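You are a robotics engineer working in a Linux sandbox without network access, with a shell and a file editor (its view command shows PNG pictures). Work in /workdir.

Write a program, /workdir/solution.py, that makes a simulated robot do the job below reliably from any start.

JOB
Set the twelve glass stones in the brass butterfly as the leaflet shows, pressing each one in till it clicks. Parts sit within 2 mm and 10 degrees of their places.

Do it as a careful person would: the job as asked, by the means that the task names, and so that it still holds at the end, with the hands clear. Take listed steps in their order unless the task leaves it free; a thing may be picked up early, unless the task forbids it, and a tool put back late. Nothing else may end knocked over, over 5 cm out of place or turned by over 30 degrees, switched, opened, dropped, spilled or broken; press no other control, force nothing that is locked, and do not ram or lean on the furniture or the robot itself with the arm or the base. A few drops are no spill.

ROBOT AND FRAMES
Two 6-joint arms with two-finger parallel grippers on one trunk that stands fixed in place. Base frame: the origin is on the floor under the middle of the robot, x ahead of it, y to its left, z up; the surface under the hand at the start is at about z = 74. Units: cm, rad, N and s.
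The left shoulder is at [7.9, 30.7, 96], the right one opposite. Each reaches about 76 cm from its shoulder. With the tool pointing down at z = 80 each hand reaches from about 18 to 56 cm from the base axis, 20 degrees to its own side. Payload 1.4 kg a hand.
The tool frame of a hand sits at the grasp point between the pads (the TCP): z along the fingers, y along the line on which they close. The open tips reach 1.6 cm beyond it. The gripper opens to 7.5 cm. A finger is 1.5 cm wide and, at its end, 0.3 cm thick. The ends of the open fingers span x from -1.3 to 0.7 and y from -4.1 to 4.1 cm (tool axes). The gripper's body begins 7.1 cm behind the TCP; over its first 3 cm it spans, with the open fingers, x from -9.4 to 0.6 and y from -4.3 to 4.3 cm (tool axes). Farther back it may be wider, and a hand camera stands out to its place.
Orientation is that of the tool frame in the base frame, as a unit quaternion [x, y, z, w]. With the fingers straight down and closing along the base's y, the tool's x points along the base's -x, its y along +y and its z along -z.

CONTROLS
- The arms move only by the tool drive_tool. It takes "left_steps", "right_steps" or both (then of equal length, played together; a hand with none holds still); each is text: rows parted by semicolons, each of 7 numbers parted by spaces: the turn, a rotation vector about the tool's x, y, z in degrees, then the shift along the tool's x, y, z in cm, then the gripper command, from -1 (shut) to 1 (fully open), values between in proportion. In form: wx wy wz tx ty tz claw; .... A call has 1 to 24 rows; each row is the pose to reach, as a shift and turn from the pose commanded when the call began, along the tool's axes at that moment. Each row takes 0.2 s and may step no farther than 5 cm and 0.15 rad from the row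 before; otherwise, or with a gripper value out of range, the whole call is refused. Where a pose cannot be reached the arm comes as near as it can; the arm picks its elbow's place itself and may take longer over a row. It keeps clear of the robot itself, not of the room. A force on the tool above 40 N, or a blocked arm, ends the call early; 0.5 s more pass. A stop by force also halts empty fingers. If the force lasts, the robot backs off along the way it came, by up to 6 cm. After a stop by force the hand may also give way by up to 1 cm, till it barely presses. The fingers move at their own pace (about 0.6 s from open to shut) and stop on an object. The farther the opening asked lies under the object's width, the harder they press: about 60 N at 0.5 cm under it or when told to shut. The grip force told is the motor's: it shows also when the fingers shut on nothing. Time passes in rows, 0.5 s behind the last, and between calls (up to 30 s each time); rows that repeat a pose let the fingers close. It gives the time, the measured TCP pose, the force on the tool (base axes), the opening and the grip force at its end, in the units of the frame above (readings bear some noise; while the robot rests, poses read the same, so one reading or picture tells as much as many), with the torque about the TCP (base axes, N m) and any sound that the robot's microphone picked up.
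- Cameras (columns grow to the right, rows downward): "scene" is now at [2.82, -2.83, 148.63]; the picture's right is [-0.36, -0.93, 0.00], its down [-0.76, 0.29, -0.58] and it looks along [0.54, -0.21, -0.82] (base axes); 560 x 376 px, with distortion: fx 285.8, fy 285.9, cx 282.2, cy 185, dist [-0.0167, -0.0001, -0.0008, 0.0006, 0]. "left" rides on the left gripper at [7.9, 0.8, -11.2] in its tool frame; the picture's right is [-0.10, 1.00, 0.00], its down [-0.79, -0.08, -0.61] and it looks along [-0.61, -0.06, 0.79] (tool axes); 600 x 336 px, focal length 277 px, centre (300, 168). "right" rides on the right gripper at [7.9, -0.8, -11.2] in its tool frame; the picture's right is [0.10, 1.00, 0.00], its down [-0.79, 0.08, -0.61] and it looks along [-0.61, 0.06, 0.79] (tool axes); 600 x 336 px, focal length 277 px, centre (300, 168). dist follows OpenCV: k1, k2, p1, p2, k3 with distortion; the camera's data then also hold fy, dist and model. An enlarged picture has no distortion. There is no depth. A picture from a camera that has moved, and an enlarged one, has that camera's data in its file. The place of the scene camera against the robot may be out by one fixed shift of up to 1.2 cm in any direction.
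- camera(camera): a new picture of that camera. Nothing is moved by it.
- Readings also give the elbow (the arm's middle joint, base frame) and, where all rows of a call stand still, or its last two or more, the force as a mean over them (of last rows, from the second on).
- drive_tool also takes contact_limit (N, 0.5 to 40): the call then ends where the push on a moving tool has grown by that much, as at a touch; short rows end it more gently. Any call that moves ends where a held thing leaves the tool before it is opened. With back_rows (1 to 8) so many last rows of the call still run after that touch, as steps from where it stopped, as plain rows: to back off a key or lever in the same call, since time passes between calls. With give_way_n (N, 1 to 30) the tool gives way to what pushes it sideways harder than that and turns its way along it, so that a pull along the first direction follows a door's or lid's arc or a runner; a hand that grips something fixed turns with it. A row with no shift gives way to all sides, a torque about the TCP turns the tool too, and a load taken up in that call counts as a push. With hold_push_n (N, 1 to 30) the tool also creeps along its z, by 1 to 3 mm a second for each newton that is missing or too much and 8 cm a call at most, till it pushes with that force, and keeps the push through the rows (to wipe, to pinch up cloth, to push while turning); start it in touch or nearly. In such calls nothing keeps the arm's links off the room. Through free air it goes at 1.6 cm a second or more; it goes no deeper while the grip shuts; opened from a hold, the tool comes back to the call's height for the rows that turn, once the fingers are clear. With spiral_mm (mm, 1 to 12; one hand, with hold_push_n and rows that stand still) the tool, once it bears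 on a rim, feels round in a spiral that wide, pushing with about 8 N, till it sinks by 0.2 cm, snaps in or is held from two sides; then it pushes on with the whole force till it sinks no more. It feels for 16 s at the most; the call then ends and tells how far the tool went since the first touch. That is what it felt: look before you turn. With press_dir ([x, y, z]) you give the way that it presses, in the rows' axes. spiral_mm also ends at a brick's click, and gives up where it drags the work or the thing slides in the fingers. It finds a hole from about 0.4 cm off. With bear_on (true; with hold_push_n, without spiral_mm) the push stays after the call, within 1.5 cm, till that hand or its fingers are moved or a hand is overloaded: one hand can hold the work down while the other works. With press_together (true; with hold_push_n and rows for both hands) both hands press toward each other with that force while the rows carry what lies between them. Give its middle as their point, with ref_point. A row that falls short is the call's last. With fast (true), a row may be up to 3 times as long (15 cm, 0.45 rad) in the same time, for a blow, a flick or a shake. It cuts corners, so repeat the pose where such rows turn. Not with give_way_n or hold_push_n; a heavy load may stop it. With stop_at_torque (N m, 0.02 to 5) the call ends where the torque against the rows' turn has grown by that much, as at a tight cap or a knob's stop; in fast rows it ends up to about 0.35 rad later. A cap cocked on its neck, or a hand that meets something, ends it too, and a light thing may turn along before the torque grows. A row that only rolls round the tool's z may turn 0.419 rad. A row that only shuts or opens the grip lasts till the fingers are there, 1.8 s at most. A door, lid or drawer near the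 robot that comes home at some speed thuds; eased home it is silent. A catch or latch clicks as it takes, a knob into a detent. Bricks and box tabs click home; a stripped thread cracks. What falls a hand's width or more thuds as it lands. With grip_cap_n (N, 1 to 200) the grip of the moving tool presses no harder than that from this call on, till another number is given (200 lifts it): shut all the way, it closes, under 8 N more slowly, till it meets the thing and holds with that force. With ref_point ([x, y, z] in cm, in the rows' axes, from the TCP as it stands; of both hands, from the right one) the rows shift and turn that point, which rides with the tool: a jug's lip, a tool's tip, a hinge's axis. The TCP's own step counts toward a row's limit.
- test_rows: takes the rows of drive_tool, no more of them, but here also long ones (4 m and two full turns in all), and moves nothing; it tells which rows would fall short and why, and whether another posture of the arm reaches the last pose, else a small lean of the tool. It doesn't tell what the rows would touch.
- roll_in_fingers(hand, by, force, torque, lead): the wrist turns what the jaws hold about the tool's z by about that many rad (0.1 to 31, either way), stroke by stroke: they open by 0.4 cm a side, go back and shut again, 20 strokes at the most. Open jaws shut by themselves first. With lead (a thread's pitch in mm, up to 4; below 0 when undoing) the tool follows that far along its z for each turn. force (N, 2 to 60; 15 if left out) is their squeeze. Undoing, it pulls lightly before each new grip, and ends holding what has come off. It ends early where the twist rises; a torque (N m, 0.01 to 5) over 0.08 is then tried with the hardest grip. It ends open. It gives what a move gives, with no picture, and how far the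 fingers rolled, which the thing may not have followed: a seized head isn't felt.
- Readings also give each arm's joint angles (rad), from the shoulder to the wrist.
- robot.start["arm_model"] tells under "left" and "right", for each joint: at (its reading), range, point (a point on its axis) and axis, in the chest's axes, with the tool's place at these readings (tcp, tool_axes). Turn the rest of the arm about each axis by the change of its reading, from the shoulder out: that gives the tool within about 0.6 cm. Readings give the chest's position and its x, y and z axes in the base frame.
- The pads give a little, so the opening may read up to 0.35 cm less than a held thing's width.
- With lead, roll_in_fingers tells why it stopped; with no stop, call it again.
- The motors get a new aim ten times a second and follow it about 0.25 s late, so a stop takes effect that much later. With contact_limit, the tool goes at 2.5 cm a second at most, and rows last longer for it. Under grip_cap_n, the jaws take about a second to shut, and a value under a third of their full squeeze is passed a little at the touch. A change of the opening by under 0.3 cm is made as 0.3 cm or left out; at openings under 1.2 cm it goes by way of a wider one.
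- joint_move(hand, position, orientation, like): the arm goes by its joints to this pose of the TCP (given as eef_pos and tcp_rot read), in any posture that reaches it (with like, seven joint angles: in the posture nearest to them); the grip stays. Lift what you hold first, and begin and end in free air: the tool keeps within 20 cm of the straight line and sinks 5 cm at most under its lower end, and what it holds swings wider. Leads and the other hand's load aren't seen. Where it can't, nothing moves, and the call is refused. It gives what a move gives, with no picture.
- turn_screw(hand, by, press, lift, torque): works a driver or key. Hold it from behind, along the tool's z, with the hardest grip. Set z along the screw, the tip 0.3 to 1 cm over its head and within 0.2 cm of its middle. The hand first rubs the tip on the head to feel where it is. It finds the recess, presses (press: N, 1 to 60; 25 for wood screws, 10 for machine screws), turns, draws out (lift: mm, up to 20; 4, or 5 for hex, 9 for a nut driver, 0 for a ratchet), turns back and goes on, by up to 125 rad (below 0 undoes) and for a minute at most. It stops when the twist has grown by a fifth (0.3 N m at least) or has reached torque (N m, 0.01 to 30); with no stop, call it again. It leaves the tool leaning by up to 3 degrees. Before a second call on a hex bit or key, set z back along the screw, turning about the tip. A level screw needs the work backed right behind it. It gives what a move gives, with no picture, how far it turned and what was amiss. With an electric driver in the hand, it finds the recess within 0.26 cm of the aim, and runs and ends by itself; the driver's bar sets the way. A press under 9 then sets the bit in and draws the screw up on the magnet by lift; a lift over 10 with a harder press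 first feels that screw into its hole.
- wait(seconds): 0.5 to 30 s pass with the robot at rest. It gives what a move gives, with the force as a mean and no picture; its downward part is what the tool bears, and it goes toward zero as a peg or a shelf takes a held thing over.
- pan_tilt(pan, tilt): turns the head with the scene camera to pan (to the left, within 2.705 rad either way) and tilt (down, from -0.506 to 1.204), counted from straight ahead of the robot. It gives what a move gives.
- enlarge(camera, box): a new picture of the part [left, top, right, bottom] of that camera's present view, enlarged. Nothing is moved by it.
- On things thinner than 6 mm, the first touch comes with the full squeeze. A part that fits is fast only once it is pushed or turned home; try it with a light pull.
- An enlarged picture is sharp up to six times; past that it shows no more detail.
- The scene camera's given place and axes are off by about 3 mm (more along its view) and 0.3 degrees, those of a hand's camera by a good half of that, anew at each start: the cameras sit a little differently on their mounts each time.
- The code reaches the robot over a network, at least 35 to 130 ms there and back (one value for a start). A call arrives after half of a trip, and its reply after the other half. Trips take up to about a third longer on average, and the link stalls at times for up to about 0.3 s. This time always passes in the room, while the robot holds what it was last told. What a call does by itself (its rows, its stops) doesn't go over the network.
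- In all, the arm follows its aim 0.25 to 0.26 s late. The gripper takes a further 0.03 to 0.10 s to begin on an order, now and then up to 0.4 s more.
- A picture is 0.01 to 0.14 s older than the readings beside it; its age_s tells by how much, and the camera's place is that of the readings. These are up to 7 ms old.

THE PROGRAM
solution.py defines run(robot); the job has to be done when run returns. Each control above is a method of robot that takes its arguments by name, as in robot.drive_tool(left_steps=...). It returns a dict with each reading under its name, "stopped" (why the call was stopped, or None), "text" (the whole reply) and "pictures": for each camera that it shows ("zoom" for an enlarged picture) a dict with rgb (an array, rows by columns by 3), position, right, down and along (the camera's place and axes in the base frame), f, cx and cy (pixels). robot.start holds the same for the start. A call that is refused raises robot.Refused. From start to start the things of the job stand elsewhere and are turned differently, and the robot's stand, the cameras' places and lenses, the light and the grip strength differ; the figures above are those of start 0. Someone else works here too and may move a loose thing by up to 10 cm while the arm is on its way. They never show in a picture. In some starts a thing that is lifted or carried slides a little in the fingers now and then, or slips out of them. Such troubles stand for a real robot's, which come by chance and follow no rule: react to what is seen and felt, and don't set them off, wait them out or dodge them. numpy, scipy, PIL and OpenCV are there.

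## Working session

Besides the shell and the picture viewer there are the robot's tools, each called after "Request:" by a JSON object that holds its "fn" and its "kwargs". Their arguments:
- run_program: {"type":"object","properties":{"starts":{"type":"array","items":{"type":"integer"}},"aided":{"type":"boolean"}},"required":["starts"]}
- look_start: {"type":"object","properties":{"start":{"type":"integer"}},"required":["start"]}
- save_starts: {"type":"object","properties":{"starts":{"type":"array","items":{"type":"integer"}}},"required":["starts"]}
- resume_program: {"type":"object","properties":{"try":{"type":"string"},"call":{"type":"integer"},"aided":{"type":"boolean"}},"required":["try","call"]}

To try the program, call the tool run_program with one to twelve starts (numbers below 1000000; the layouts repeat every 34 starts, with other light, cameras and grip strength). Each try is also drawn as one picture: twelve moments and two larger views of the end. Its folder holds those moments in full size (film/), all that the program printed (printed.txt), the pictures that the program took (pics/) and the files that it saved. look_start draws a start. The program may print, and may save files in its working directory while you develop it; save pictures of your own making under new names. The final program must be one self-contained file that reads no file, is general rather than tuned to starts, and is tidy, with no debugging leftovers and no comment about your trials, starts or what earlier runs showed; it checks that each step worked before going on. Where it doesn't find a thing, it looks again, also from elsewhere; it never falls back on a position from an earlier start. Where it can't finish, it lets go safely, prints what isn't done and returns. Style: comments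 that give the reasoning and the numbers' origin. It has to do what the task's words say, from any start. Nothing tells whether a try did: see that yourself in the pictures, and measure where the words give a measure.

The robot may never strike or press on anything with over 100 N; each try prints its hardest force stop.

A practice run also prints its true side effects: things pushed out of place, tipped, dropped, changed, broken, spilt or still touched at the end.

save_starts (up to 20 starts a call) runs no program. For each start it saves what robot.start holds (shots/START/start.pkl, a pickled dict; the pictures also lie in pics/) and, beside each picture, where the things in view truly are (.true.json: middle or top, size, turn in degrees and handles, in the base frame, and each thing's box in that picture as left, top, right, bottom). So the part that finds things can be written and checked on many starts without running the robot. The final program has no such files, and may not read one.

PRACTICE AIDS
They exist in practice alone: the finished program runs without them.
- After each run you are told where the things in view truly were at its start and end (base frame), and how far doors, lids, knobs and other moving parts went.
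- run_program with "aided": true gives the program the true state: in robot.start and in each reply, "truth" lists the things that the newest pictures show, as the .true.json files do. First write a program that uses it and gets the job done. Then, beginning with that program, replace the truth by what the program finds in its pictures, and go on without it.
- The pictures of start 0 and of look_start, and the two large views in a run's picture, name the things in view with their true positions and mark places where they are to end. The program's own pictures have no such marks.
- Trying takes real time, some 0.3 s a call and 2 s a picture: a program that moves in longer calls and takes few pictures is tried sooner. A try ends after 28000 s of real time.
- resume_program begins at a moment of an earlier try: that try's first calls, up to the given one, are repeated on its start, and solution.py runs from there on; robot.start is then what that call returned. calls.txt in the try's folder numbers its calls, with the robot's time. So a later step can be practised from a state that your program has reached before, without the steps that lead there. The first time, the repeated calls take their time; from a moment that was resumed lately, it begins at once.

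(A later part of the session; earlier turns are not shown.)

Request:
{"fn": "run_program", "kwargs": {"starts": [102,103,104,105,106,107,108,109,110,111,112,113]}}

```text
start 102: the program ran to its end; ended at 1041 s after 721 calls; force stops 0; side effects: none; picture: runs/026_start102/film.png
truly, at the start (base frame, cm): brass butterfly middle [63.3, -16.1, 74.3], turned -91.0 degrees; oval purple stone middle [62.9, -7.9, 74.9], turned 46.0 degrees; long black stone middle [60.3, -15.9, 75.4], turned 51.0 degrees; large round blue stone middle [41.9, 9.9, 74.7], turned 93.0 degrees; large round blue stone middle [62.9, 3.9, 74.7], turned 162.0 degrees; square pink stone middle [43.9, -29.1, 75.5], turned -11.0 degrees; square pink stone middle [39.7, -28.5, 75.5], turned 105.0 degrees; medium round red stone middle [67.2, -10.6, 75.3], turned 22.0 degrees; medium round red stone middle [53.6, -37.5, 74.7], turned 20.0 degrees; six-sided green stone middle [31.2, -7.4, 74.7], turned -92.0 degrees; six-sided green stone middle [48.8, -23.4, 74.7], turned 99.0 degrees; small round white stone middle [32.6, -14.6, 74.7], turned -93.0 degrees; small round white stone middle [48.9, -19.3, 74.7], turned 40.0 degrees; brass candle holder middle [43.7, 17.5, 75.6], turned -90.0 degrees; daisy figure middle [49.7, 17.5, 77.1], turned -90.0 degrees; brass candle holder middle [43.7, 22.8, 75.6], turned -90.0 degrees
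truly, at the end (base frame, cm): brass butterfly middle [63.2, -17.2, 74.3], turned -94.0 degrees; oval purple stone middle [65.3, -17.4, 75.0], turned -94.0 degrees; long black stone middle [60.3, -17.1, 75.0], turned 86.0 degrees; large round blue stone middle [66.0, -22.6, 75.0], turned 19.0 degrees; large round blue stone middle [66.7, -12.3, 75.0], turned 109.0 degrees; square pink stone middle [69.9, -8.4, 75.1], turned -5.0 degrees; square pink stone middle [68.8, -26.9, 75.1], turned 86.0 degrees; medium round red stone middle [66.1, -8.1, 75.0], turned 18.0 degrees; medium round red stone middle [65.0, -26.7, 75.0], turned 19.0 degrees; six-sided green stone middle [59.3, -21.4, 75.0], turned -94.0 degrees; six-sided green stone middle [59.8, -12.6, 75.0], turned 86.0 degrees; small round white stone middle [56.0, -23.6, 75.0], turned -94.0 degrees; small round white stone middle [56.9, -10.1, 75.0], turned 41.0 degrees; pink mailer left front ear middle [36.5, -62.8, 74.1], turned to -0.0 degrees (shut 90.0, open 0.0); pink mailer front wall middle [36.4, -73.0, 74.1], turned to 0.0 degrees (shut 90.0, open 0.0); pink mailer left inner wall middle [44.7, -54.6, 74.1], turned to -0.0 degrees (shut 90.0, open 0.0)
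truly, parts that move: pink mailer left front ear turns from 90 (shut) to 0 (open) degrees: -0 at the start, -0 to -0 on the way, -0 at the end; pink mailer front wall turns from 90 (shut) to 0 (open) degrees: 0 at the start, 0 to 0 on the way, 0 at the end; pink mailer left inner wall turns from 90 (shut) to 0 (open) degrees: -0 at the start, -0 to -0 on the way, -0 at the end; pink mailer left wall top turns from 90 (shut) to 0 (open) degrees: -0 at the start, -0 to -0 on the way, -0 at the end; pink mailer left lid wing turns from 90 (shut) to 0 (open) degrees: 0 at the start, 0 to 0 on the way, 0 at the end
Looking afresh: the fingers did not take the purple stone squarely.
Looking afresh: the white stone is not where it was seen.
All twelve stones are set.

start 103: the program ran to its end; ended at 735 s after 501 calls; force stops 0; side effects: none; picture: runs/026_start103/film.png
truly, at the start (base frame, cm): brass butterfly middle [49.8, -16.5, 74.3], turned 89.0 degrees; oval purple stone middle [40.4, 2.8, 74.7], turned -19.0 degrees; long black stone middle [47.6, 7.4, 74.7], turned 54.0 degrees; large round blue stone middle [42.7, 17.9, 74.7], turned -126.0 degrees; large round blue stone middle [25.2, 12.7, 75.5], turned -68.0 degrees; square pink stone middle [27.3, 6.4, 75.5], turned 97.0 degrees; square pink stone middle [35.9, -2.8, 75.0], turned -4.0 degrees; medium round red stone middle [61.8, -4.0, 74.7], turned 84.0 degrees; medium round red stone middle [40.8, -4.8, 74.9], turned -147.0 degrees; six-sided green stone middle [39.9, -20.9, 74.7], turned 106.0 degrees; six-sided green stone middle [31.8, -0.6, 75.5], turned -36.0 degrees; small round white stone middle [46.6, -6.9, 75.4], turned -30.0 degrees; small round white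 stone middle [32.8, -9.1, 75.5], turned -44.0 degrees; beige bead board middle [29.1, -3.8, 74.4], turned -94.0 degrees; brass candle holder middle [33.7, 27.5, 75.6], turned -90.0 degrees; bracelet box middle [39.7, -34.5, 74.9], turned -4.0 degrees
truly, at the end (base frame, cm): brass butterfly middle [49.5, -17.0, 74.3], turned 88.0 degrees; oval purple stone middle [47.3, -16.9, 75.0], turned -92.0 degrees; long black stone middle [52.3, -17.1, 75.0], turned 88.0 degrees; large round blue stone middle [46.1, -22.1, 75.0], turned 177.0 degrees; large round blue stone middle [46.5, -11.7, 75.0], turned -114.0 degrees; square pink stone middle [43.7, -7.5, 75.1], turned -4.0 degrees; square pink stone middle [43.0, -26.1, 75.1], turned -91.0 degrees; medium round red stone middle [47.4, -7.6, 75.0], turned 110.0 degrees; medium round red stone middle [46.8, -26.2, 75.0], turned 178.0 degrees; six-sided green stone middle [53.0, -21.5, 75.0], turned 88.0 degrees; six-sided green stone middle [53.3, -12.7, 75.0], turned -32.0 degrees; small round white stone middle [56.0, -24.0, 75.0], turned -47.0 degrees; small round white stone middle [56.5, -10.4, 75.0], turned -47.0 degrees; pink mailer left front ear middle [26.5, -52.8, 74.1], turned to -0.0 degrees (shut 90.0, open 0.0); pink mailer front wall middle [26.4, -63.0, 74.1], turned to 0.0 degrees (shut 90.0, open 0.0); pink mailer left outer wall middle [34.7, -51.5, 74.1], turned to -0.0 degrees (shut 90.0, open 0.0)
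truly, parts that move: pink mailer left front ear turns from 90 (shut) to 0 (open) degrees: -0 at the start, -0 to -0 on the way, -0 at the end; pink mailer front wall turns from 90 (shut) to 0 (open) degrees: 0 at the start, 0 to 0 on the way, 0 at the end; pink mailer left outer wall turns from 90 (shut) to 0 (open) degrees: -0 at the start, -0 to -0 on the way, -0 at the end; pink mailer left inner wall turns from 90 (shut) to 0 (open) degrees: -0 at the start, -0 to -0 on the way, -0 at the end; pink mailer left wall top turns from 90 (shut) to 0 (open) degrees: -0 at the start, -0 to -0 on the way, -0 at the end; pink mailer left back ear turns from 90 (shut) to 0 (open) degrees: 0 at the start, 0 to 0 on the way, 0 at the end; pink mailer left lid wing turns from 90 (shut) to 0 (open) degrees: 0 at the start, 0 to 0 on the way, 0 at the end
Looking afresh: the pink stone does not click in.
All twelve stones are set.

start 104: the program ran to its end; ended at 954 s after 627 calls; force stops 0; side effects: none; picture: runs/026_start104/film.png
truly, at the start (base frame, cm): brass butterfly middle [55.5, -16.0, 74.3], turned 99.0 degrees; oval purple stone middle [54.5, 5.0, 74.7], turned 38.0 degrees; long black stone middle [46.8, -25.2, 74.9], turned 85.0 degrees; large round blue stone middle [45.9, 3.2, 74.7], turned -133.0 degrees; large round blue stone middle [37.4, 10.8, 74.7], turned -91.0 degrees; square pink stone middle [32.2, -35.8, 75.0], turned -78.0 degrees; square pink stone middle [28.4, -23.1, 75.5], turned -77.0 degrees; medium round red stone middle [42.4, 11.0, 74.7], turned 102.0 degrees; medium round red stone middle [56.6, -14.3, 75.3], turned -22.0 degrees; six-sided green stone middle [57.1, -6.0, 74.9], turned -10.0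 degrees; six-sided green stone middle [38.1, 5.8, 74.7], turned -101.0 degrees; small round white stone middle [30.8, 18.4, 74.7], turned 99.0 degrees; small round white stone middle [49.5, -37.7, 74.7], turned 106.0 degrees; beige bead board middle [33.0, -16.7, 74.4], turned -91.0 degrees; brass candle holder middle [38.7, 33.4, 75.6], turned -90.0 degrees; ladybird figure middle [44.7, 33.4, 77.4], turned -90.0 degrees
truly, at the end (base frame, cm): brass butterfly middle [55.3, -16.1, 74.3], turned 98.0 degrees; oval purple stone middle [53.1, -16.4, 75.0], turned -82.0 degrees; long black stone middle [58.1, -15.7, 75.0], turned 98.0 degrees; large round blue stone middle [52.8, -21.7, 75.0], turned -172.0 degrees; large round blue stone middle [51.4, -11.4, 75.0], turned -127.0 degrees; square pink stone middle [50.4, -26.2, 75.1], turned 9.0 degrees; square pink stone middle [47.9, -7.8, 75.1], turned -84.0 degrees; medium round red stone middle [51.6, -7.2, 75.0], turned 75.0 degrees; medium round red stone middle [54.2, -25.7, 75.0], turned -105.0 degrees; six-sided green stone middle [59.5, -20.0, 75.0], turned 38.0 degrees; six-sided green stone middle [58.2, -11.3, 75.0], turned -82.0 degrees; small round white stone middle [61.0, -8.5, 75.0], turned 53.0 degrees; small round white stone middle [62.9, -21.9, 75.0], turned 120.0 degrees; pink mailer left front ear middle [31.5, -62.8, 74.1], turned to -0.0 degrees (shut 90.0, open 0.0); pink mailer left inner wall middle [39.7, -54.6, 74.1], turned to -0.0 degrees (shut 90.0, open 0.0); pink mailer left wall top middle [39.7, -58.0, 74.1], turned to -0.0 degrees (shut 90.0, open 0.0)
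truly, parts that move: pink mailer left front ear turns from 90 (shut) to 0 (open) degrees: -0 at the start, -0 to -0 on the way, -0 at the end; pink mailer front wall turns from 90 (shut) to 0 (open) degrees: 0 at the start, 0 to 0 on the way, 0 at the end; pink mailer left inner wall turns from 90 (shut) to 0 (open) degrees: -0 at the start, -0 to -0 on the way, -0 at the end; pink mailer left wall top turns from 90 (shut) to 0 (open) degrees: -0 at the start, -0 to -0 on the way, -0 at the end
Looking afresh: the red stone is not where it was seen.
Looking afresh: the white stone does not click in.
All twelve stones are set.

start 105: the program ran to its end; ended at 933 s after 627 calls; force stops 0; side effects: none; picture: runs/026_start105/film.png
truly, at the start (base frame, cm): brass butterfly middle [46.0, -6.2, 74.3], turned 178.0 degrees; oval purple stone middle [21.4, 1.5, 75.5], turned 34.0 degrees; long black stone middle [47.6, -12.9, 74.6], turned 2.0 degrees; large round blue stone middle [30.4, 13.7, 74.7], turned -49.0 degrees; large round blue stone middle [23.2, -17.0, 75.5], turned -75.0 degrees; square pink stone middle [50.2, -11.6, 75.3], turned -27.0 degrees; square pink stone middle [38.8, -2.2, 75.0], turned -58.0 degrees; medium round red stone middle [33.7, -19.6, 74.7], turned 81.0 degrees; medium round red stone middle [36.2, -15.3, 75.0], turned 85.0 degrees; six-sided green stone middle [47.3, 6.7, 74.7], turned -64.0 degrees; small round white stone middle [37.8, 5.7, 74.7], turned -164.0 degrees; small round white stone middle [47.8, -24.5, 74.7], turned 154.0 degrees; daisy figure middle [34.7, 22.5, 77.1], turned -90.0 degrees; cream candle middle [40.7, 22.5, 77.9], turned -90.0 degrees; beige bead board middle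 [24.3, -11.4, 74.4], turned -92.0 degrees; brass candle holder middle [28.7, 22.5, 75.6], turned -90.0 degrees
truly, at the end (base frame, cm): brass butterfly middle [45.6, -6.4, 74.3], turned 179.0 degrees; oval purple stone middle [45.5, -8.6, 75.0], turned -1.0 degrees; long black stone middle [45.6, -3.6, 75.0], turned -2.0 degrees; large round blue stone middle [40.3, -9.5, 75.0], turned -91.0 degrees; large round blue stone middle [50.7, -9.7, 75.0], turned -113.0 degrees; square pink stone middle [36.2, -12.5, 75.1], turned -93.0 degrees; square pink stone middle [54.8, -12.8, 75.1], turned -90.0 degrees; medium round red stone middle [36.2, -8.7, 75.0], turned 88.0 degrees; medium round red stone middle [54.8, -9.0, 75.0], turned -1.0 degrees; six-sided green stone middle [50.0, -2.9, 75.0], turned -61.0 degrees; six-sided green stone middle [41.2, -2.7, 75.0], turned 119.0 degrees; small round white stone middle [52.5, 0.2, 75.0], turned 178.0 degrees; small round white stone middle [38.9, 0.4, 75.0], turned -159.0 degrees; pink mailer left front ear middle [21.5, -57.8, 74.1], turned to -0.0 degrees (shut 90.0, open 0.0); pink mailer left wall top middle [29.7, -53.0, 74.1], turned to -0.0 degrees (shut 90.0, open 0.0); pink mailer left outer wall middle [29.7, -56.5, 74.1], turned to -0.0 degrees (shut 90.0, open 0.0)
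truly, parts that move: pink mailer left front ear turns from 90 (shut) to 0 (open) degrees: -0 at the start, -0 to -0 on the way, -0 at the end; pink mailer left inner wall turns from 90 (shut) to 0 (open) degrees: -0 at the start, -0 to -0 on the way, -0 at the end; pink mailer front wall turns from 90 (shut) to 0 (open) degrees: 0 at the start, 0 to 0 on the way, 0 at the end; pink mailer left outer wall turns from 90 (shut) to 0 (open) degrees: -0 at the start, -0 to -0 on the way, -0 at the end; pink mailer left wall top turns from 90 (shut) to 0 (open) degrees: -0 at the start, -0 to -0 on the way, -0 at the end; pink mailer left lid wing turns from 90 (shut) to 0 (open) degrees: 0 at the start, 0 to 0 on the way, 0 at the end; pink mailer left back ear turns from 90 (shut) to 0 (open) degrees: 0 at the start, 0 to 0 on the way, 0 at the end
Looking afresh: the green stone is no longer where it was seen.
All twelve stones are set.

start 106: the program ran to its end; ended at 685 s after 444 calls; force stops 0; side effects: none; picture: runs/026_start106/film.png
truly, at the start (base frame, cm): brass butterfly middle [52.2, -19.1, 74.3], turned -89.0 degrees; oval purple stone middle [26.5, -19.4, 75.5], turned -65.0 degrees; long black stone middle [45.5, -1.9, 74.7], turned 144.0 degrees; large round blue stone middle [26.9, 0.0, 75.5], turned 16.0 degrees; large round blue stone middle [36.4, 7.2, 75.2], turned 98.0 degrees; square pink stone middle [33.5, -7.5, 75.5], turned -70.0 degrees; square pink stone middle [61.7, 3.3, 74.7], turned 99.0 degrees; medium round red stone middle [48.8, 9.6, 74.7], turned 61.0 degrees; medium round red stone middle [34.2, -13.8, 75.5], turned 136.0 degrees; six-sided green stone middle [44.6, -24.4, 75.2], turned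 21.0 degrees; six-sided green stone middle [31.3, -35.1, 74.7], turned 4.0 degrees; small round white stone middle [24.1, -30.0, 74.7], turned -177.0 degrees; small round white stone middle [35.9, 15.6, 74.7], turned 2.0 degrees; daisy figure middle [39.7, 22.5, 77.1], turned -90.0 degrees; brass candle holder middle [33.7, 22.5, 75.6], turned -90.0 degrees; beige bead board middle [29.7, -8.0, 74.4], turned -90.0 degrees
truly, at the end (base frame, cm): brass butterfly middle [52.0, -19.0, 74.3], turned -89.0 degrees; oval purple stone middle [54.2, -19.0, 75.0], turned -89.0 degrees; long black stone middle [49.2, -19.1, 75.0], turned 91.0 degrees; large round blue stone middle [55.3, -24.1, 75.0], turned -21.0 degrees; large round blue stone middle [55.0, -13.7, 75.0], turned 114.0 degrees; square pink stone middle [58.4, -28.2, 75.1], turned -88.0 degrees; square pink stone middle [57.9, -9.6, 75.1], turned 92.0 degrees; medium round red stone middle [54.1, -9.7, 75.0], turned 47.0 degrees; medium round red stone middle [54.6, -28.3, 75.0], turned 114.0 degrees; six-sided green stone middle [48.3, -14.7, 75.0], turned 32.0 degrees; six-sided green stone middle [48.5, -23.5, 75.0], turned 32.0 degrees; small round white stone middle [45.1, -12.4, 75.0], turned 160.0 degrees; small round white stone middle [45.4, -26.0, 75.0], turned -43.0 degrees; pink mailer left front ear middle [26.5, -57.8, 74.1], turned to -0.0 degrees (shut 90.0, open 0.0); pink mailer front wall middle [26.4, -68.0, 74.1], turned to 0.0 degrees (shut 90.0, open 0.0); pink mailer left outer wall middle [34.7, -56.5, 74.1], turned to -0.0 degrees (shut 90.0, open 0.0)
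truly, parts that move: pink mailer left front ear turns from 90 (shut) to 0 (open) degrees: -0 at the start, -0 to -0 on the way, -0 at the end; pink mailer left outer wall turns from 90 (shut) to 0 (open) degrees: -0 at the start, -0 to -0 on the way, -0 at the end; pink mailer left wall top turns from 90 (shut) to 0 (open) degrees: -0 at the start, -0 to -0 on the way, -0 at the end; pink mailer front wall turns from 90 (shut) to 0 (open) degrees: 0 at the start, 0 to 0 on the way, 0 at the end; pink mailer left inner wall turns from 90 (shut) to 0 (open) degrees: -0 at the start, -0 to -0 on the way, -0 at the end; pink mailer left lid wing turns from 90 (shut) to 0 (open) degrees: 0 at the start, 0 to 0 on the way, 0 at the end
All twelve stones are set.

start 107: the program ran to its end; ended at 1172 s after 779 calls; force stops 0; side effects: none; picture: runs/026_start107/film.png
truly, at the start (base frame, cm): brass butterfly middle [55.5, 3.8, 74.3], turned -105.0 degrees; oval purple stone middle [61.6, -7.2, 75.1], turned -135.0 degrees; long black stone middle [57.9, -15.5, 74.7], turned 158.0 degrees; large round blue stone middle [27.3, -24.6, 75.1], turned -169.0 degrees; large round blue stone middle [53.2, -8.7, 74.7], turned -64.0 degrees; square pink stone middle [25.6, -16.4, 74.7], turned -101.0 degrees; square pink stone middle [31.5, 23.9, 74.7], turned 22.0 degrees; medium round red stone middle [27.7, -11.5, 75.0], turned 133.0 degrees; medium round red stone middle [45.7, -3.7, 74.9], turned -167.0 degrees; six-sided green stone middle [40.0, 14.5, 74.7], turned 55.0 degrees; six-sided green stone middle [27.7, -3.7, 75.1], turned 145.0 degrees; small round white stone middle [46.1, -15.0, 74.7], turned 22.0 degrees; small round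 white stone middle [53.9, -15.0, 74.7], turned -88.0 degrees; beige bead board middle [34.6, -9.4, 74.4], turned -91.0 degrees; brass candle holder middle [38.7, 22.5, 75.6], turned -90.0 degrees; daisy figure middle [44.7, 22.5, 77.1], turned -90.0 degrees
truly, at the end (base frame, cm): brass butterfly middle [53.4, 6.0, 74.3], turned -105.0 degrees; oval purple stone middle [55.5, 5.4, 75.0], turned -104.0 degrees; long black stone middle [50.7, 6.7, 75.0], turned -106.0 degrees; large round blue stone middle [55.1, 0.1, 75.0], turned 165.0 degrees; large round blue stone middle [57.9, 10.2, 75.0], turned -15.0 degrees; square pink stone middle [57.0, -4.6, 75.1], turned -105.0 degrees; square pink stone middle [61.8, 13.3, 75.1], turned 75.0 degrees; medium round red stone middle [53.3, -3.6, 75.0], turned 7.0 degrees; medium round red stone middle [58.2, 14.3, 75.0], turned -127.0 degrees; six-sided green stone middle [51.1, 11.2, 75.0], turned 15.0 degrees; six-sided green stone middle [48.8, 2.7, 75.0], turned 15.0 degrees; small round white stone middle [48.7, 14.3, 75.0], turned 29.0 degrees; small round white stone middle [45.2, 1.1, 75.0], turned -60.0 degrees; pink mailer left front ear middle [31.5, -57.8, 74.1], turned to -0.0 degrees (shut 90.0, open 0.0); pink mailer front wall middle [31.4, -68.0, 74.1], turned to 0.0 degrees (shut 90.0, open 0.0); pink mailer left wall top middle [39.7, -53.0, 74.1], turned to -0.0 degrees (shut 90.0, open 0.0)
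truly, parts that move: pink mailer left front ear turns from 90 (shut) to 0 (open) degrees: -0 at the start, -0 to -0 on the way, -0 at the end; pink mailer left outer wall turns from 90 (shut) to 0 (open) degrees: -0 at the start, -0 to -0 on the way, -0 at the end; pink mailer left wall top turns from 90 (shut) to 0 (open) degrees: -0 at the start, -0 to -0 on the way, -0 at the end; pink mailer front wall turns from 90 (shut) to 0 (open) degrees: 0 at the start, 0 to 0 on the way, 0 at the end; pink mailer left inner wall turns from 90 (shut) to 0 (open) degrees: -0 at the start, -0 to -0 on the way, -0 at the end
Looking afresh: the blue stone does not click in.
Looking afresh: the blue stone does not click in.
Looking afresh: the pink stone is not where it was seen.
Looking afresh: the green stone does not click in.
All twelve stones are set.

start 108: the program ran to its end; ended at 2211 s after 1463 calls; force stops 0; side effects: none; picture: runs/026_start108/film.png
truly, at the start (base frame, cm): brass butterfly middle [63.4, -20.3, 74.3], turned 90.0 degrees; oval purple stone middle [34.5, -41.9, 74.7], turned -145.0 degrees; long black stone middle [66.0, -13.2, 75.0], turned 1.0 degrees; large round blue stone middle [40.5, -22.8, 75.5], turned 169.0 degrees; large round blue stone middle [32.2, -21.6, 74.7], turned -10.0 degrees; square pink stone middle [49.4, 1.7, 75.1], turned 25.0 degrees; square pink stone middle [50.9, -19.6, 74.7], turned 155.0 degrees; medium round red stone middle [30.8, -7.3, 74.7], turned -2.0 degrees; medium round red stone middle [40.1, -36.2, 74.7], turned -163.0 degrees; six-sided green stone middle [44.2, -31.6, 75.5], turned -173.0 degrees; six-sided green stone middle [63.9, -19.5, 75.3], turned 41.0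 degrees; small round white stone middle [60.3, -15.2, 75.0], turned -52.0 degrees; small round white stone middle [55.9, -22.4, 74.7], turned -117.0 degrees; brass candle holder middle [43.7, 28.4, 75.6], turned -90.0 degrees; ladybird figure middle [49.7, 28.4, 77.4], turned -90.0 degrees; brass candle holder middle [43.7, 23.1, 75.6], turned -90.0 degrees
truly, at the end (base frame, cm): brass butterfly middle [62.8, -20.9, 74.3], turned 90.0 degrees; oval purple stone middle [60.6, -20.9, 75.0], turned -90.0 degrees; long black stone middle [65.6, -20.9, 75.0], turned -90.0 degrees; large round blue stone middle [40.5, -22.8, 75.5], turned 169.0 degrees; large round blue stone middle [59.6, -26.1, 75.0], turned -68.0 degrees; square pink stone middle [56.6, -11.6, 75.1], turned 1.0 degrees; square pink stone middle [56.6, -30.2, 75.1], turned -178.0 degrees; medium round red stone middle [60.4, -11.6, 75.0], turned 0.0 degrees; medium round red stone middle [60.4, -30.2, 75.0], turned -158.0 degrees; six-sided green stone middle [66.4, -25.3, 75.0], turned 150.0 degrees; six-sided green stone middle [66.4, -16.5, 75.0], turned 90.0 degrees; small round white stone middle [69.5, -14.1, 75.0], turned -65.0 degrees; small round white stone middle [69.5, -27.7, 75.0], turned 0.0 degrees; pink mailer left front ear middle [36.5, -67.7, 74.1], turned to -0.0 degrees (shut 90.0, open 0.0); pink mailer left inner wall middle [44.7, -59.6, 74.1], turned to -0.0 degrees (shut 90.0, open 0.0); pink mailer left wall top middle [44.7, -63.0, 74.1], turned to -0.0 degrees (shut 90.0, open 0.0)
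truly, parts that move: pink mailer left front ear turns from 90 (shut) to 0 (open) degrees: -0 at the start, -0 to -0 on the way, -0 at the end; pink mailer left inner wall turns from 90 (shut) to 0 (open) degrees: -0 at the start, -0 to -0 on the way, -0 at the end; pink mailer left wall top turns from 90 (shut) to 0 (open) degrees: -0 at the start, -0 to -0 on the way, -0 at the end
Looking afresh: the black stone is no longer where it was seen.
Looking afresh: the black stone is no longer where it was seen.
Looking afresh: the black stone is no longer where it was seen.
Looking afresh: the black stone is no longer where it was seen.
Looking afresh: the black stone does not click in.
Looking afresh: neither hand can get at the blue stone.
Looking afresh: neither hand can get at the blue stone.
Looking afresh: neither hand can get at the blue stone.
Looking afresh: neither hand can get at the blue stone.
Looking afresh: neither hand can get at the blue stone.
Looking afresh: neither hand can get at the blue stone.
Looking afresh: neither hand can get at the blue stone.
Looking afresh: neither hand can get at the blue stone.
Looking afresh: the pink stone is not where it was seen.
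Looking afresh: neither hand can get at the blue stone.
Looking afresh: neither hand can get at the blue stone.
Looking afresh: neither hand can get at the blue stone.
Looking afresh: neither hand can get at the blue stone.
Looking afresh: neither hand can get at the blue stone.
Looking afresh: neither hand can get at the blue stone.
Looking afresh: neither hand can get at the blue stone.
Looking afresh: neither hand can get at the blue stone.
Not done: stones not set: blue.

start 109: the program ran to its end; ended at 700 s after 471 calls; force stops 0; side effects: none; picture: runs/026_start109/film.png
truly, at the start (base frame, cm): brass butterfly middle [47.8, -26.9, 74.3], turned -93.0 degrees; oval purple stone middle [39.2, -34.9, 75.0], turned -9.0 degrees; long black stone middle [31.5, -23.4, 75.5], turned 168.0 degrees; large round blue stone middle [53.3, -5.1, 74.7], turned 131.0 degrees; large round blue stone middle [43.1, 4.6, 74.7], turned 35.0 degrees; square pink stone middle [30.4, 1.1, 75.5], turned -101.0 degrees; square pink stone middle [43.5, -13.4, 74.7], turned 37.0 degrees; medium round red stone middle [42.5, -20.5, 75.3], turned -116.0 degrees; medium round red stone middle [47.9, -2.3, 74.7], turned 106.0 degrees; six-sided green stone middle [28.9, -35.5, 74.7], turned -64.0 degrees; six-sided green stone middle [22.5, 0.2, 74.7], turned 27.0 degrees; small round white stone middle [57.0, -11.8, 74.7], turned 17.0 degrees; small round white stone middle [38.4, -9.1, 74.7], turned 84.0 degrees; ladybird figure middle [39.7, 33.4, 77.4], turned -90.0 degrees; brass candle holder middle [33.7, 33.4, 75.6], turned -90.0 degrees; bracelet box middle [39.7, -44.5, 74.9], turned -4.0 degrees
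truly, at the end (base frame, cm): brass butterfly middle [47.3, -26.9, 74.3], turned -95.0 degrees; oval purple stone middle [49.5, -27.1, 75.0], turned -95.0 degrees; long black stone middle [44.5, -26.7, 75.0], turned 85.0 degrees; large round blue stone middle [50.9, -22.0, 75.0], turned 108.0 degrees; large round blue stone middle [50.0, -32.4, 75.0], turned -5.0 degrees; square pink stone middle [52.7, -36.7, 75.1], turned 176.0 degrees; square pink stone middle [54.2, -18.2, 75.1], turned -4.0 degrees; medium round red stone middle [50.4, -17.8, 75.0], turned -73.0 degrees; medium round red stone middle [48.9, -36.4, 75.0], turned 63.0 degrees; six-sided green stone middle [44.0, -22.2, 75.0], turned 25.0 degrees; six-sided green stone middle [43.3, -31.0, 75.0], turned 25.0 degrees; small round white stone middle [40.0, -33.2, 75.0], turned -5.0 degrees; small round white stone middle [41.1, -19.6, 75.0], turned 62.0 degrees; pink mailer left front ear middle [26.5, -62.8, 74.1], turned to -0.0 degrees (shut 90.0, open 0.0); pink mailer left inner wall middle [34.7, -54.6, 74.1], turned to -0.0 degrees (shut 90.0, open 0.0); pink mailer left wall top middle [34.7, -58.0, 74.1], turned to -0.0 degrees (shut 90.0, open 0.0)
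truly, parts that move: pink mailer left inner wall turns from 90 (shut) to 0 (open) degrees: -0 at the start, -0 to -0 on the way, -0 at the end; pink mailer left wall top turns from 90 (shut) to 0 (open) degrees: -0 at the start, -0 to -0 on the way, -0 at the end; pink mailer left outer wall turns from 90 (shut) to 0 (open) degrees: -0 at the start, -0 to -0 on the way, -0 at the end; pink mailer left front ear turns from 90 (shut) to 0 (open) degrees: -0 at the start, -0 to -0 on the way, -0 at the end; pink mailer left lid wing turns from 90 (shut) to 0 (open) degrees: 0 at the start, 0 to 0 on the way, 0 at the end
Looking afresh: the white stone does not click in.
All twelve stones are set.

start 110: the program ran to its end; ended at 840 s after 560 calls; force stops 0; side effects: none; picture: runs/026_start110/film.png
truly, at the start (base frame, cm): brass butterfly middle [55.1, -25.2, 74.3], turned 87.0 degrees; oval purple stone middle [48.9, -5.1, 74.7], turned -28.0 degrees; long black stone middle [26.0, -29.7, 74.6], turned 44.0 degrees; large round blue stone middle [53.2, 2.9, 74.7], turned 107.0 degrees; large round blue stone middle [56.5, -5.3, 74.7], turned -105.0 degrees; square pink stone middle [33.4, -19.9, 75.5], turned -34.0 degrees; square pink stone middle [43.5, -5.7, 74.7], turned -41.0 degrees; medium round red stone middle [39.9, -7.7, 75.0], turned -170.0 degrees; medium round red stone middle [47.5, 6.0, 74.7], turned -127.0 degrees; six-sided green stone middle [32.9, -46.1, 74.7], turned -176.0 degrees; six-sided green stone middle [49.0, -28.3, 75.0], turned -175.0 degrees; small round white stone middle [32.8, 7.5, 74.7], turned -55.0 degrees; small round white stone middle [28.8, 8.3, 74.7], turned 24.0 degrees; brass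 candle holder middle [38.7, 33.4, 75.6], turned -90.0 degrees; beige bead board middle [33.4, -14.7, 74.4], turned -88.0 degrees; ladybird figure middle [44.7, 33.4, 77.4], turned -90.0 degrees
truly, at the end (base frame, cm): brass butterfly middle [54.8, -25.2, 74.3], turned 86.0 degrees; oval purple stone middle [52.6, -25.1, 75.0], turned -94.0 degrees; long black stone middle [57.6, -25.4, 75.0], turned 86.0 degrees; large round blue stone middle [52.0, -19.8, 75.0], turned 64.0 degrees; large round blue stone middle [51.3, -30.2, 75.0], turned -117.0 degrees; square pink stone middle [48.0, -34.1, 75.1], turned -93.0 degrees; square pink stone middle [49.2, -15.6, 75.1], turned -95.0 degrees; medium round red stone middle [51.8, -34.4, 75.0], turned 177.0 degrees; medium round red stone middle [53.0, -15.8, 75.0], turned -160.0 degrees; six-sided green stone middle [58.1, -29.9, 75.0], turned -94.0 degrees; six-sided green stone middle [58.7, -21.1, 75.0], turned -153.0 degrees; small round white stone middle [61.1, -32.5, 75.0], turned -115.0 degrees; small round white stone middle [62.0, -18.9, 75.0], turned -26.0 degrees; pink mailer left front ear middle [31.5, -62.8, 74.1], turned to -0.0 degrees (shut 90.0, open 0.0); pink mailer left inner wall middle [39.7, -54.6, 74.1], turned to -0.0 degrees (shut 90.0, open 0.0); pink mailer front wall middle [31.4, -73.0, 74.1], turned to 0.0 degrees (shut 90.0, open 0.0)
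truly, parts that move: pink mailer left front ear turns from 90 (shut) to 0 (open) degrees: -0 at the start, -0 to -0 on the way, -0 at the end; pink mailer front wall turns from 90 (shut) to 0 (open) degrees: 0 at the start, 0 to 0 on the way, 0 at the end; pink mailer left inner wall turns from 90 (shut) to 0 (open) degrees: -0 at the start, -0 to -0 on the way, -0 at the end; pink mailer left wall top turns from 90 (shut) to 0 (open) degrees: -0 at the start, -0 to -0 on the way, -0 at the end
Looking afresh: the blue stone is not where it was seen.
All twelve stones are set.

start 111: the program ran to its end; ended at 636 s after 442 calls; force stops 0; side effects: none; picture: runs/026_start111/film.png
truly, at the start (base frame, cm): brass butterfly middle [45.1, -26.8, 74.3], turned 95.0 degrees; oval purple stone middle [48.7, -9.0, 74.7], turned -1.0 degrees; long black stone middle [47.1, -16.9, 74.9], turned 20.0 degrees; large round blue stone middle [46.3, -0.7, 74.7], turned 66.0 degrees; large round blue stone middle [41.3, -23.2, 75.4], turned -45.0 degrees; square pink stone middle [35.1, -5.2, 74.7], turned -27.0 degrees; square pink stone middle [32.0, -28.7, 74.7], turned -41.0 degrees; medium round red stone middle [33.5, -22.6, 74.7], turned -49.0 degrees; medium round red stone middle [29.9, -39.0, 74.7], turned 97.0 degrees; six-sided green stone middle [34.9, 10.6, 74.7], turned 107.0 degrees; six-sided green stone middle [43.4, -9.2, 74.7], turned 19.0 degrees; small round white stone middle [26.1, 0.8, 75.5], turned -57.0 degrees; small round white stone middle [40.5, -3.6, 74.7], turned -92.0 degrees; daisy figure middle [34.7, 17.5, 77.1], turned -90.0 degrees; brass candle holder middle [28.7, 17.5, 75.6], turned -90.0 degrees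; beige bead board middle [22.7, -9.7, 74.4], turned -90.0 degrees
truly, at the end (base frame, cm): brass butterfly middle [44.7, -26.8, 74.3], turned 94.0 degrees; oval purple stone middle [42.6, -27.0, 75.0], turned -86.0 degrees; long black stone middle [47.6, -26.6, 75.0], turned 94.0 degrees; large round blue stone middle [41.2, -21.9, 75.0], turned 49.0 degrees; large round blue stone middle [42.0, -32.2, 75.0], turned -63.0 degrees; square pink stone middle [37.9, -18.0, 75.1], turned -87.0 degrees; square pink stone middle [39.3, -36.5, 75.1], turned 4.0 degrees; medium round red stone middle [41.7, -17.7, 75.0], turned 95.0 degrees; medium round red stone middle [43.0, -36.3, 75.0], turned 140.0 degrees; six-sided green stone middle [48.1, -22.2, 75.0], turned 94.0 degrees; six-sided green stone middle [48.7, -30.9, 75.0], turned -26.0 degrees; small round white stone middle [51.0, -19.6, 75.0], turned -109.0 degrees; small round white stone middle [51.9, -33.1, 75.0], turned -131.0 degrees; pink mailer left front ear middle [21.5, -62.8, 74.1], turned to -0.0 degrees (shut 90.0, open 0.0); pink mailer left inner wall middle [29.7, -54.6, 74.1], turned to -0.0 degrees (shut 90.0, open 0.0); pink mailer left wall top middle [29.7, -58.0, 74.1], turned to -0.0 degrees (shut 90.0, open 0.0)
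truly, parts that move: pink mailer left wall top turns from 90 (shut) to 0 (open) degrees: -0 at the start, -0 to -0 on the way, -0 at the end; pink mailer left inner wall turns from 90 (shut) to 0 (open) degrees: -0 at the start, -0 to -0 on the way, -0 at the end; pink mailer left outer wall turns from 90 (shut) to 0 (open) degrees: -0 at the start, -0 to -0 on the way, -0 at the end; pink mailer left front ear turns from 90 (shut) to 0 (open) degrees: -0 at the start, -0 to -0 on the way, -0 at the end; pink mailer left lid wing turns from 90 (shut) to 0 (open) degrees: 0 at the start, 0 to 0 on the way, 0 at the end
All twelve stones are set.

start 112: the program ran to its end; ended at 1103 s after 684 calls; force stops 0; side effects: none; picture: runs/026_start112/film.png
truly, at the start (base frame, cm): brass butterfly middle [60.4, 0.0, 74.3], turned -98.0 degrees; oval purple stone middle [36.5, 27.1, 74.7], turned -130.0 degrees; long black stone middle [60.9, 3.0, 75.0], turned -107.0 degrees; large round blue stone middle [32.1, -3.3, 74.7], turned 149.0 degrees; large round blue stone middle [39.8, -24.1, 74.7], turned -12.0 degrees; square pink stone middle [49.8, -10.9, 74.7], turned 63.0 degrees; square pink stone middle [44.1, 20.4, 75.5], turned -92.0 degrees; medium round red stone middle [60.7, 9.2, 75.1], turned -67.0 degrees; medium round red stone middle [33.8, -11.0, 75.0], turned 31.0 degrees; six-sided green stone middle [51.7, 5.5, 74.9], turned 151.0 degrees; six-sided green stone middle [51.6, -17.8, 74.7], turned 17.0 degrees; small round white stone middle [45.8, -13.3, 75.5], turned 39.0 degrees; small round white stone middle [60.4, -3.5, 75.0], turned -134.0 degrees; beige bead board middle [39.8, 3.0, 74.4], turned -87.0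 degrees; brass candle holder middle [43.7, 32.5, 75.6], turned -90.0 degrees; daisy figure middle [49.7, 32.5, 77.1], turned -90.0 degrees
truly, at the end (base frame, cm): brass butterfly middle [59.6, 0.9, 74.3], turned -95.0 degrees; oval purple stone middle [61.8, 0.7, 75.0], turned -95.0 degrees; long black stone middle [56.8, 1.1, 75.0], turned -95.0 degrees; large round blue stone middle [63.2, 5.8, 75.0], turned 175.0 degrees; large round blue stone middle [62.3, -4.6, 75.0], turned -5.0 degrees; square pink stone middle [64.9, -8.9, 75.1], turned 86.0 degrees; square pink stone middle [66.6, 9.6, 75.1], turned -96.0 degrees; medium round red stone middle [62.8, 9.9, 75.0], turned -51.0 degrees; medium round red stone middle [61.1, -8.6, 75.0], turned -95.0 degrees; six-sided green stone middle [56.4, 5.6, 75.0], turned 85.0 degrees; six-sided green stone middle [55.6, -3.2, 75.0], turned 25.0 degrees; small round white stone middle [52.3, -5.3, 75.0], turned 40.0 degrees; small round white stone middle [53.5, 8.2, 75.0], turned -95.0 degrees; pink mailer front wall middle [36.4, -58.0, 74.1], turned to 0.0 degrees (shut 90.0, open 0.0); pink mailer left front ear middle [36.5, -47.7, 74.1], turned to -0.0 degrees (shut 90.0, open 0.0); pink mailer right front ear middle [36.5, -68.3, 74.1], turned to -0.0 degrees (shut 90.0, open 0.0)
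truly, parts that move: pink mailer left outer wall turns from 90 (shut) to 0 (open) degrees: -0 at the start, -0 to -0 on the way, -0 at the end; pink mailer front wall turns from 90 (shut) to 0 (open) degrees: 0 at the start, 0 to 0 on the way, 0 at the end; pink mailer left front ear turns from 90 (shut) to 0 (open) degrees: -0 at the start, -0 to -0 on the way, -0 at the end; pink mailer right front ear turns from 90 (shut) to 0 (open) degrees: -0 at the start, -0 to -0 on the way, -0 at the end; pink mailer left inner wall turns from 90 (shut) to 0 (open) degrees: -0 at the start, -0 to -0 on the way, -0 at the end; pink mailer left wall top turns from 90 (shut) to 0 (open) degrees: -0 at the start, -0 to -0 on the way, -0 at the end
All twelve stones are set.

start 113: the program ran to its end; ended at 776 s after 505 calls; force stops 0; side effects: none; picture: runs/026_start113/film.png
truly, at the start (base frame, cm): brass butterfly middle [56.2, -18.3, 74.3], turned -93.0 degrees; oval purple stone middle [26.8, -20.9, 74.7], turned 118.0 degrees; long black stone middle [41.3, -6.7, 75.5], turned 140.0 degrees; large round blue stone middle [35.8, 2.8, 75.2], turned 3.0 degrees; large round blue stone middle [29.9, 8.9, 74.7], turned 104.0 degrees; square pink stone middle [55.6, 4.4, 74.7], turned -110.0 degrees; square pink stone middle [31.9, -23.7, 75.5], turned 86.0 degrees; medium round red stone middle [49.3, -36.8, 74.7], turned -42.0 degrees; medium round red stone middle [42.1, -40.6, 74.7], turned -84.0 degrees; six-sided green stone middle [33.0, -5.8, 75.5], turned -143.0 degrees; six-sided green stone middle [42.1, -14.2, 75.5], turned 12.0 degrees; small round white stone middle [48.0, -41.0, 74.7], turned 107.0 degrees; small round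 white stone middle [52.7, -13.3, 75.0], turned 165.0 degrees; beige bead board middle [36.8, -16.0, 74.4], turned -93.0 degrees; brass candle holder middle [38.7, 12.5, 75.6], turned -90.0 degrees; daisy figure middle [44.7, 12.5, 77.1], turned -90.0 degrees
truly, at the end (base frame, cm): brass butterfly middle [55.8, -18.4, 74.3], turned -92.0 degrees; oval purple stone middle [58.0, -18.5, 75.0], turned 88.0 degrees; long black stone middle [53.0, -18.4, 75.0], turned 88.0 degrees; large round blue stone middle [59.2, -13.4, 75.0], turned -69.0 degrees; large round blue stone middle [58.9, -23.7, 75.0], turned 66.0 degrees; square pink stone middle [62.3, -9.3, 75.1], turned 178.0 degrees; square pink stone middle [61.7, -27.9, 75.1], turned -1.0 degrees; medium round red stone middle [58.5, -9.2, 75.0], turned -2.0 degrees; medium round red stone middle [57.9, -27.8, 75.0], turned -46.0 degrees; six-sided green stone middle [52.1, -22.8, 75.0], turned -151.0 degrees; six-sided green stone middle [52.3, -14.0, 75.0], turned 28.0 degrees; small round white stone middle [48.9, -25.1, 75.0], turned 134.0 degrees; small round white stone middle [49.3, -11.5, 75.0], turned 177.0 degrees; pink mailer left front ear middle [31.5, -67.7, 74.1], turned to -0.0 degrees (shut 90.0, open 0.0); pink mailer left inner wall middle [39.7, -59.6, 74.1], turned to -0.0 degrees (shut 90.0, open 0.0); pink mailer left wall top middle [39.7, -63.0, 74.1], turned to -0.0 degrees (shut 90.0, open 0.0)
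truly, parts that move: pink mailer left front ear turns from 90 (shut) to 0 (open) degrees: -0 at the start, -0 to -0 on the way, -0 at the end; pink mailer left inner wall turns from 90 (shut) to 0 (open) degrees: -0 at the start, -0 to -0 on the way, -0 at the end; pink mailer left wall top turns from 90 (shut) to 0 (open) degrees: -0 at the start, -0 to -0 on the way, -0 at the end
All twelve stones are set.
```

View /workdir/runs/026_start108/film.png

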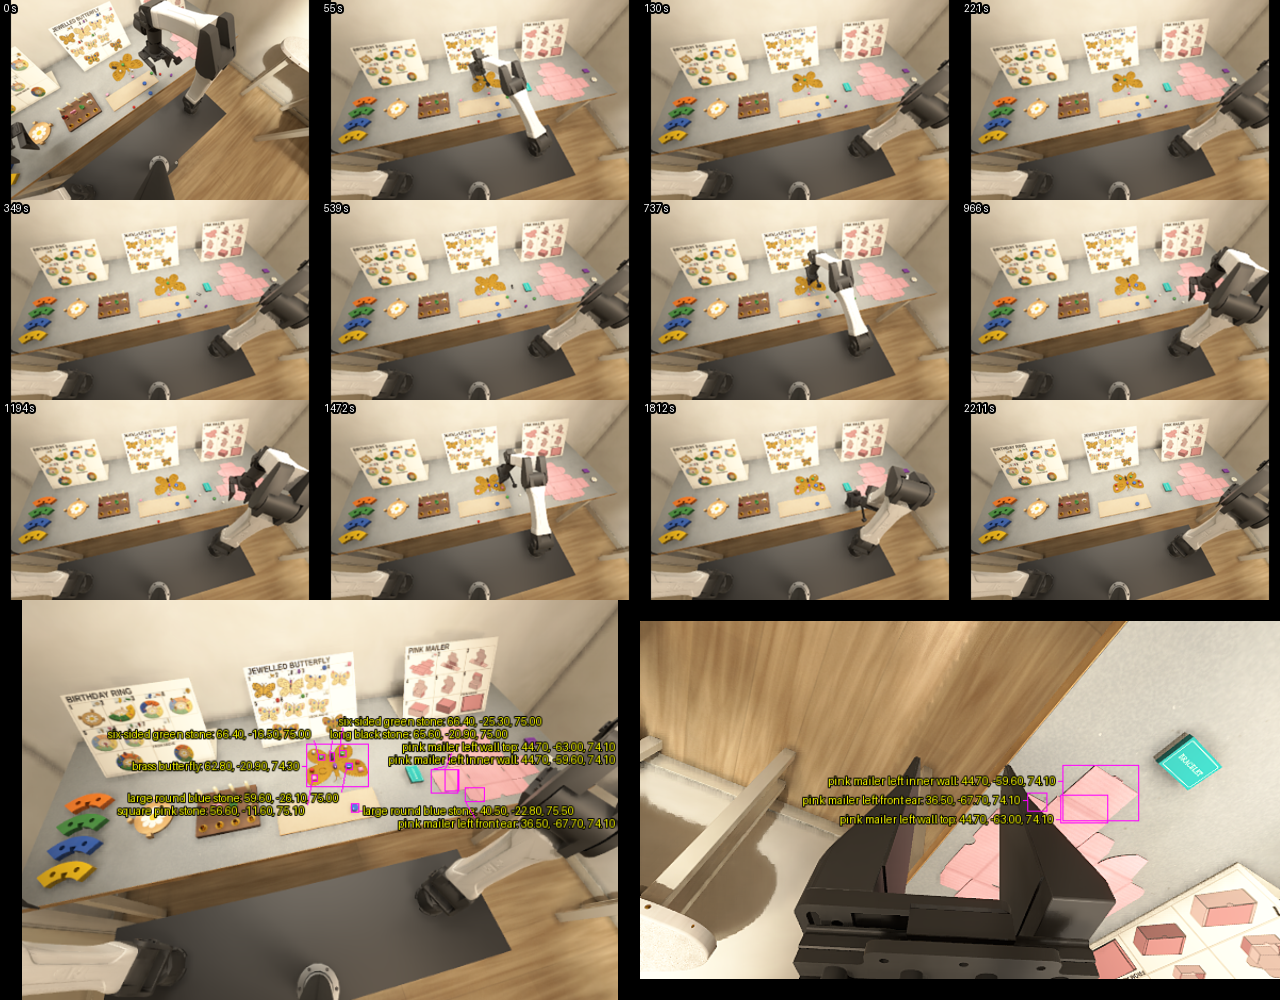

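```bash
cd /workdir && cp solution.py /tmp/solution_026.py && cp -r src /tmp/src_026 && ls runs/026_start108 && ls runs/026_start108/pics | wc -l && cut -c1-150 runs/026_start108/calls.txt | sed -n 1,40p; ls dev src; cat mk.sh; cat dev/brief.sh dev/part.sh; cat dev/t17.py
```

```text
calls.txt
film
film.png
pics
printed.txt
solution.py
1204
1 4.4 s drive_tool
2 8.2 s drive_tool
3 9.5 s pan_tilt
4 9.6 s camera
5 9.7 s enlarge
6 9.8 s enlarge
7 9.9 s enlarge
8 9.9 s enlarge
9 10.0 s enlarge
10 10.1 s enlarge
11 10.2 s enlarge
12 10.2 s enlarge
13 10.3 s enlarge
14 10.3 s enlarge
15 10.4 s enlarge
16 11.4 s enlarge
17 14.0 s enlarge
18 17.5 s enlarge
19 17.6 s enlarge
20 22.3 s drive_tool
21 22.3 s enlarge
22 25.9 s drive_tool
23 26.0 s enlarge
24 28.1 s drive_tool
25 32.1 s drive_tool
26 33.2 s drive_tool
27 33.3 s enlarge
28 35.0 s drive_tool
29 39.0 s drive_tool
30 40.8 s drive_tool
31 40.8 s enlarge
32 44.7 s drive_tool
33 44.7 s enlarge
34 45.4 s test_rows
35 47.8 s drive_tool
36 47.8 s enlarge
37 55.4 s test_rows
38 57.5 s drive_tool
39 58.6 s drive_tool
40 58.7 s enlarge
dev:
S.py
ba1.pkl
bias.pkl
body.pkl
body2.pkl
brief.sh
cal.pkl
e1.py
e2.py
e3.py
e4.py
e5.py
ed.py
fake.py
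fit_hand.pkl
joints.py
lib0.py
lines.pkl
mosaic.npy
outline0.npy
part.sh
poses6.pkl
reach.py
show.sh
t1.py
t10.py
t11.py
t12.py
t13.py
t14.py
t15.py
t16.py
t17.py
t18.py
t19.py
t2.py
t20.py
t21.py
t22.py
t23.py
t24.py
t25.py
t26.py
t27.py
t28.py
t29.py
t3.py
t30.py
t31.py
t32.py
t33.py
t34.py
t35.py
t36.py
t37.py
t3b.py
t4.py
t40.py
t41.py
t42.py
t43.py
t44.py
t45.py
t46.py
t5.py
t6.py
t7.py
t8.py
t9.py
util.py
vis0.py
x0.py
x1.py
x2.py
x3.py
x4.py
x5.py
x6.py
x7.py
x8.py
x9.py

src:
10_shapes.py
20_views.py
30_stones.py
35_fingers.py
36_chart.py
40_arm.py
50_bench.py
60_job.py
cd /workdir; cat src/*.py dev/x0.py dev/$1.py > solution.py; python3 -c "import ast;ast.parse(open('solution.py').read())"
for d in runs/$1*; do echo "#### $d"; grep -a 'afresh\|>>\|attempt [1-9]\|clicked False\|no seating\|clearing\|drag by\|Traceback\|Error\|Not done\|END\|brass' $d/printed.txt | cut -c1-130 | sed 's/Looking afresh/LA/' | tr -s ' ' | tr '\n' ';'; echo; done
# part.sh run from to
awk -F'#' -v a=$2 -v b=$3 '{split($2,x," "); n=x[1]+0; if (n>0) c=n; if (c>=a && c<=b) print}' runs/$1/printed.txt | grep -av '  stone \|butterfly 0\|span\|^---' | tr -s ' ' | cut -c1-120
import sys; sys.path.insert(0,'dev')
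from util import *
ims=[]
for a in sys.argv[1:]:
    d,n=a.split(':'); pm=picmap('runs/'+d); n=min(pm,key=lambda k:abs(k-int(n))); ims.append(text(load(pm[n])['rgb'],'%s %d'%(d,n)))
sheet(ims,2 if len(ims)<7 else 3,'v/a.png')
```

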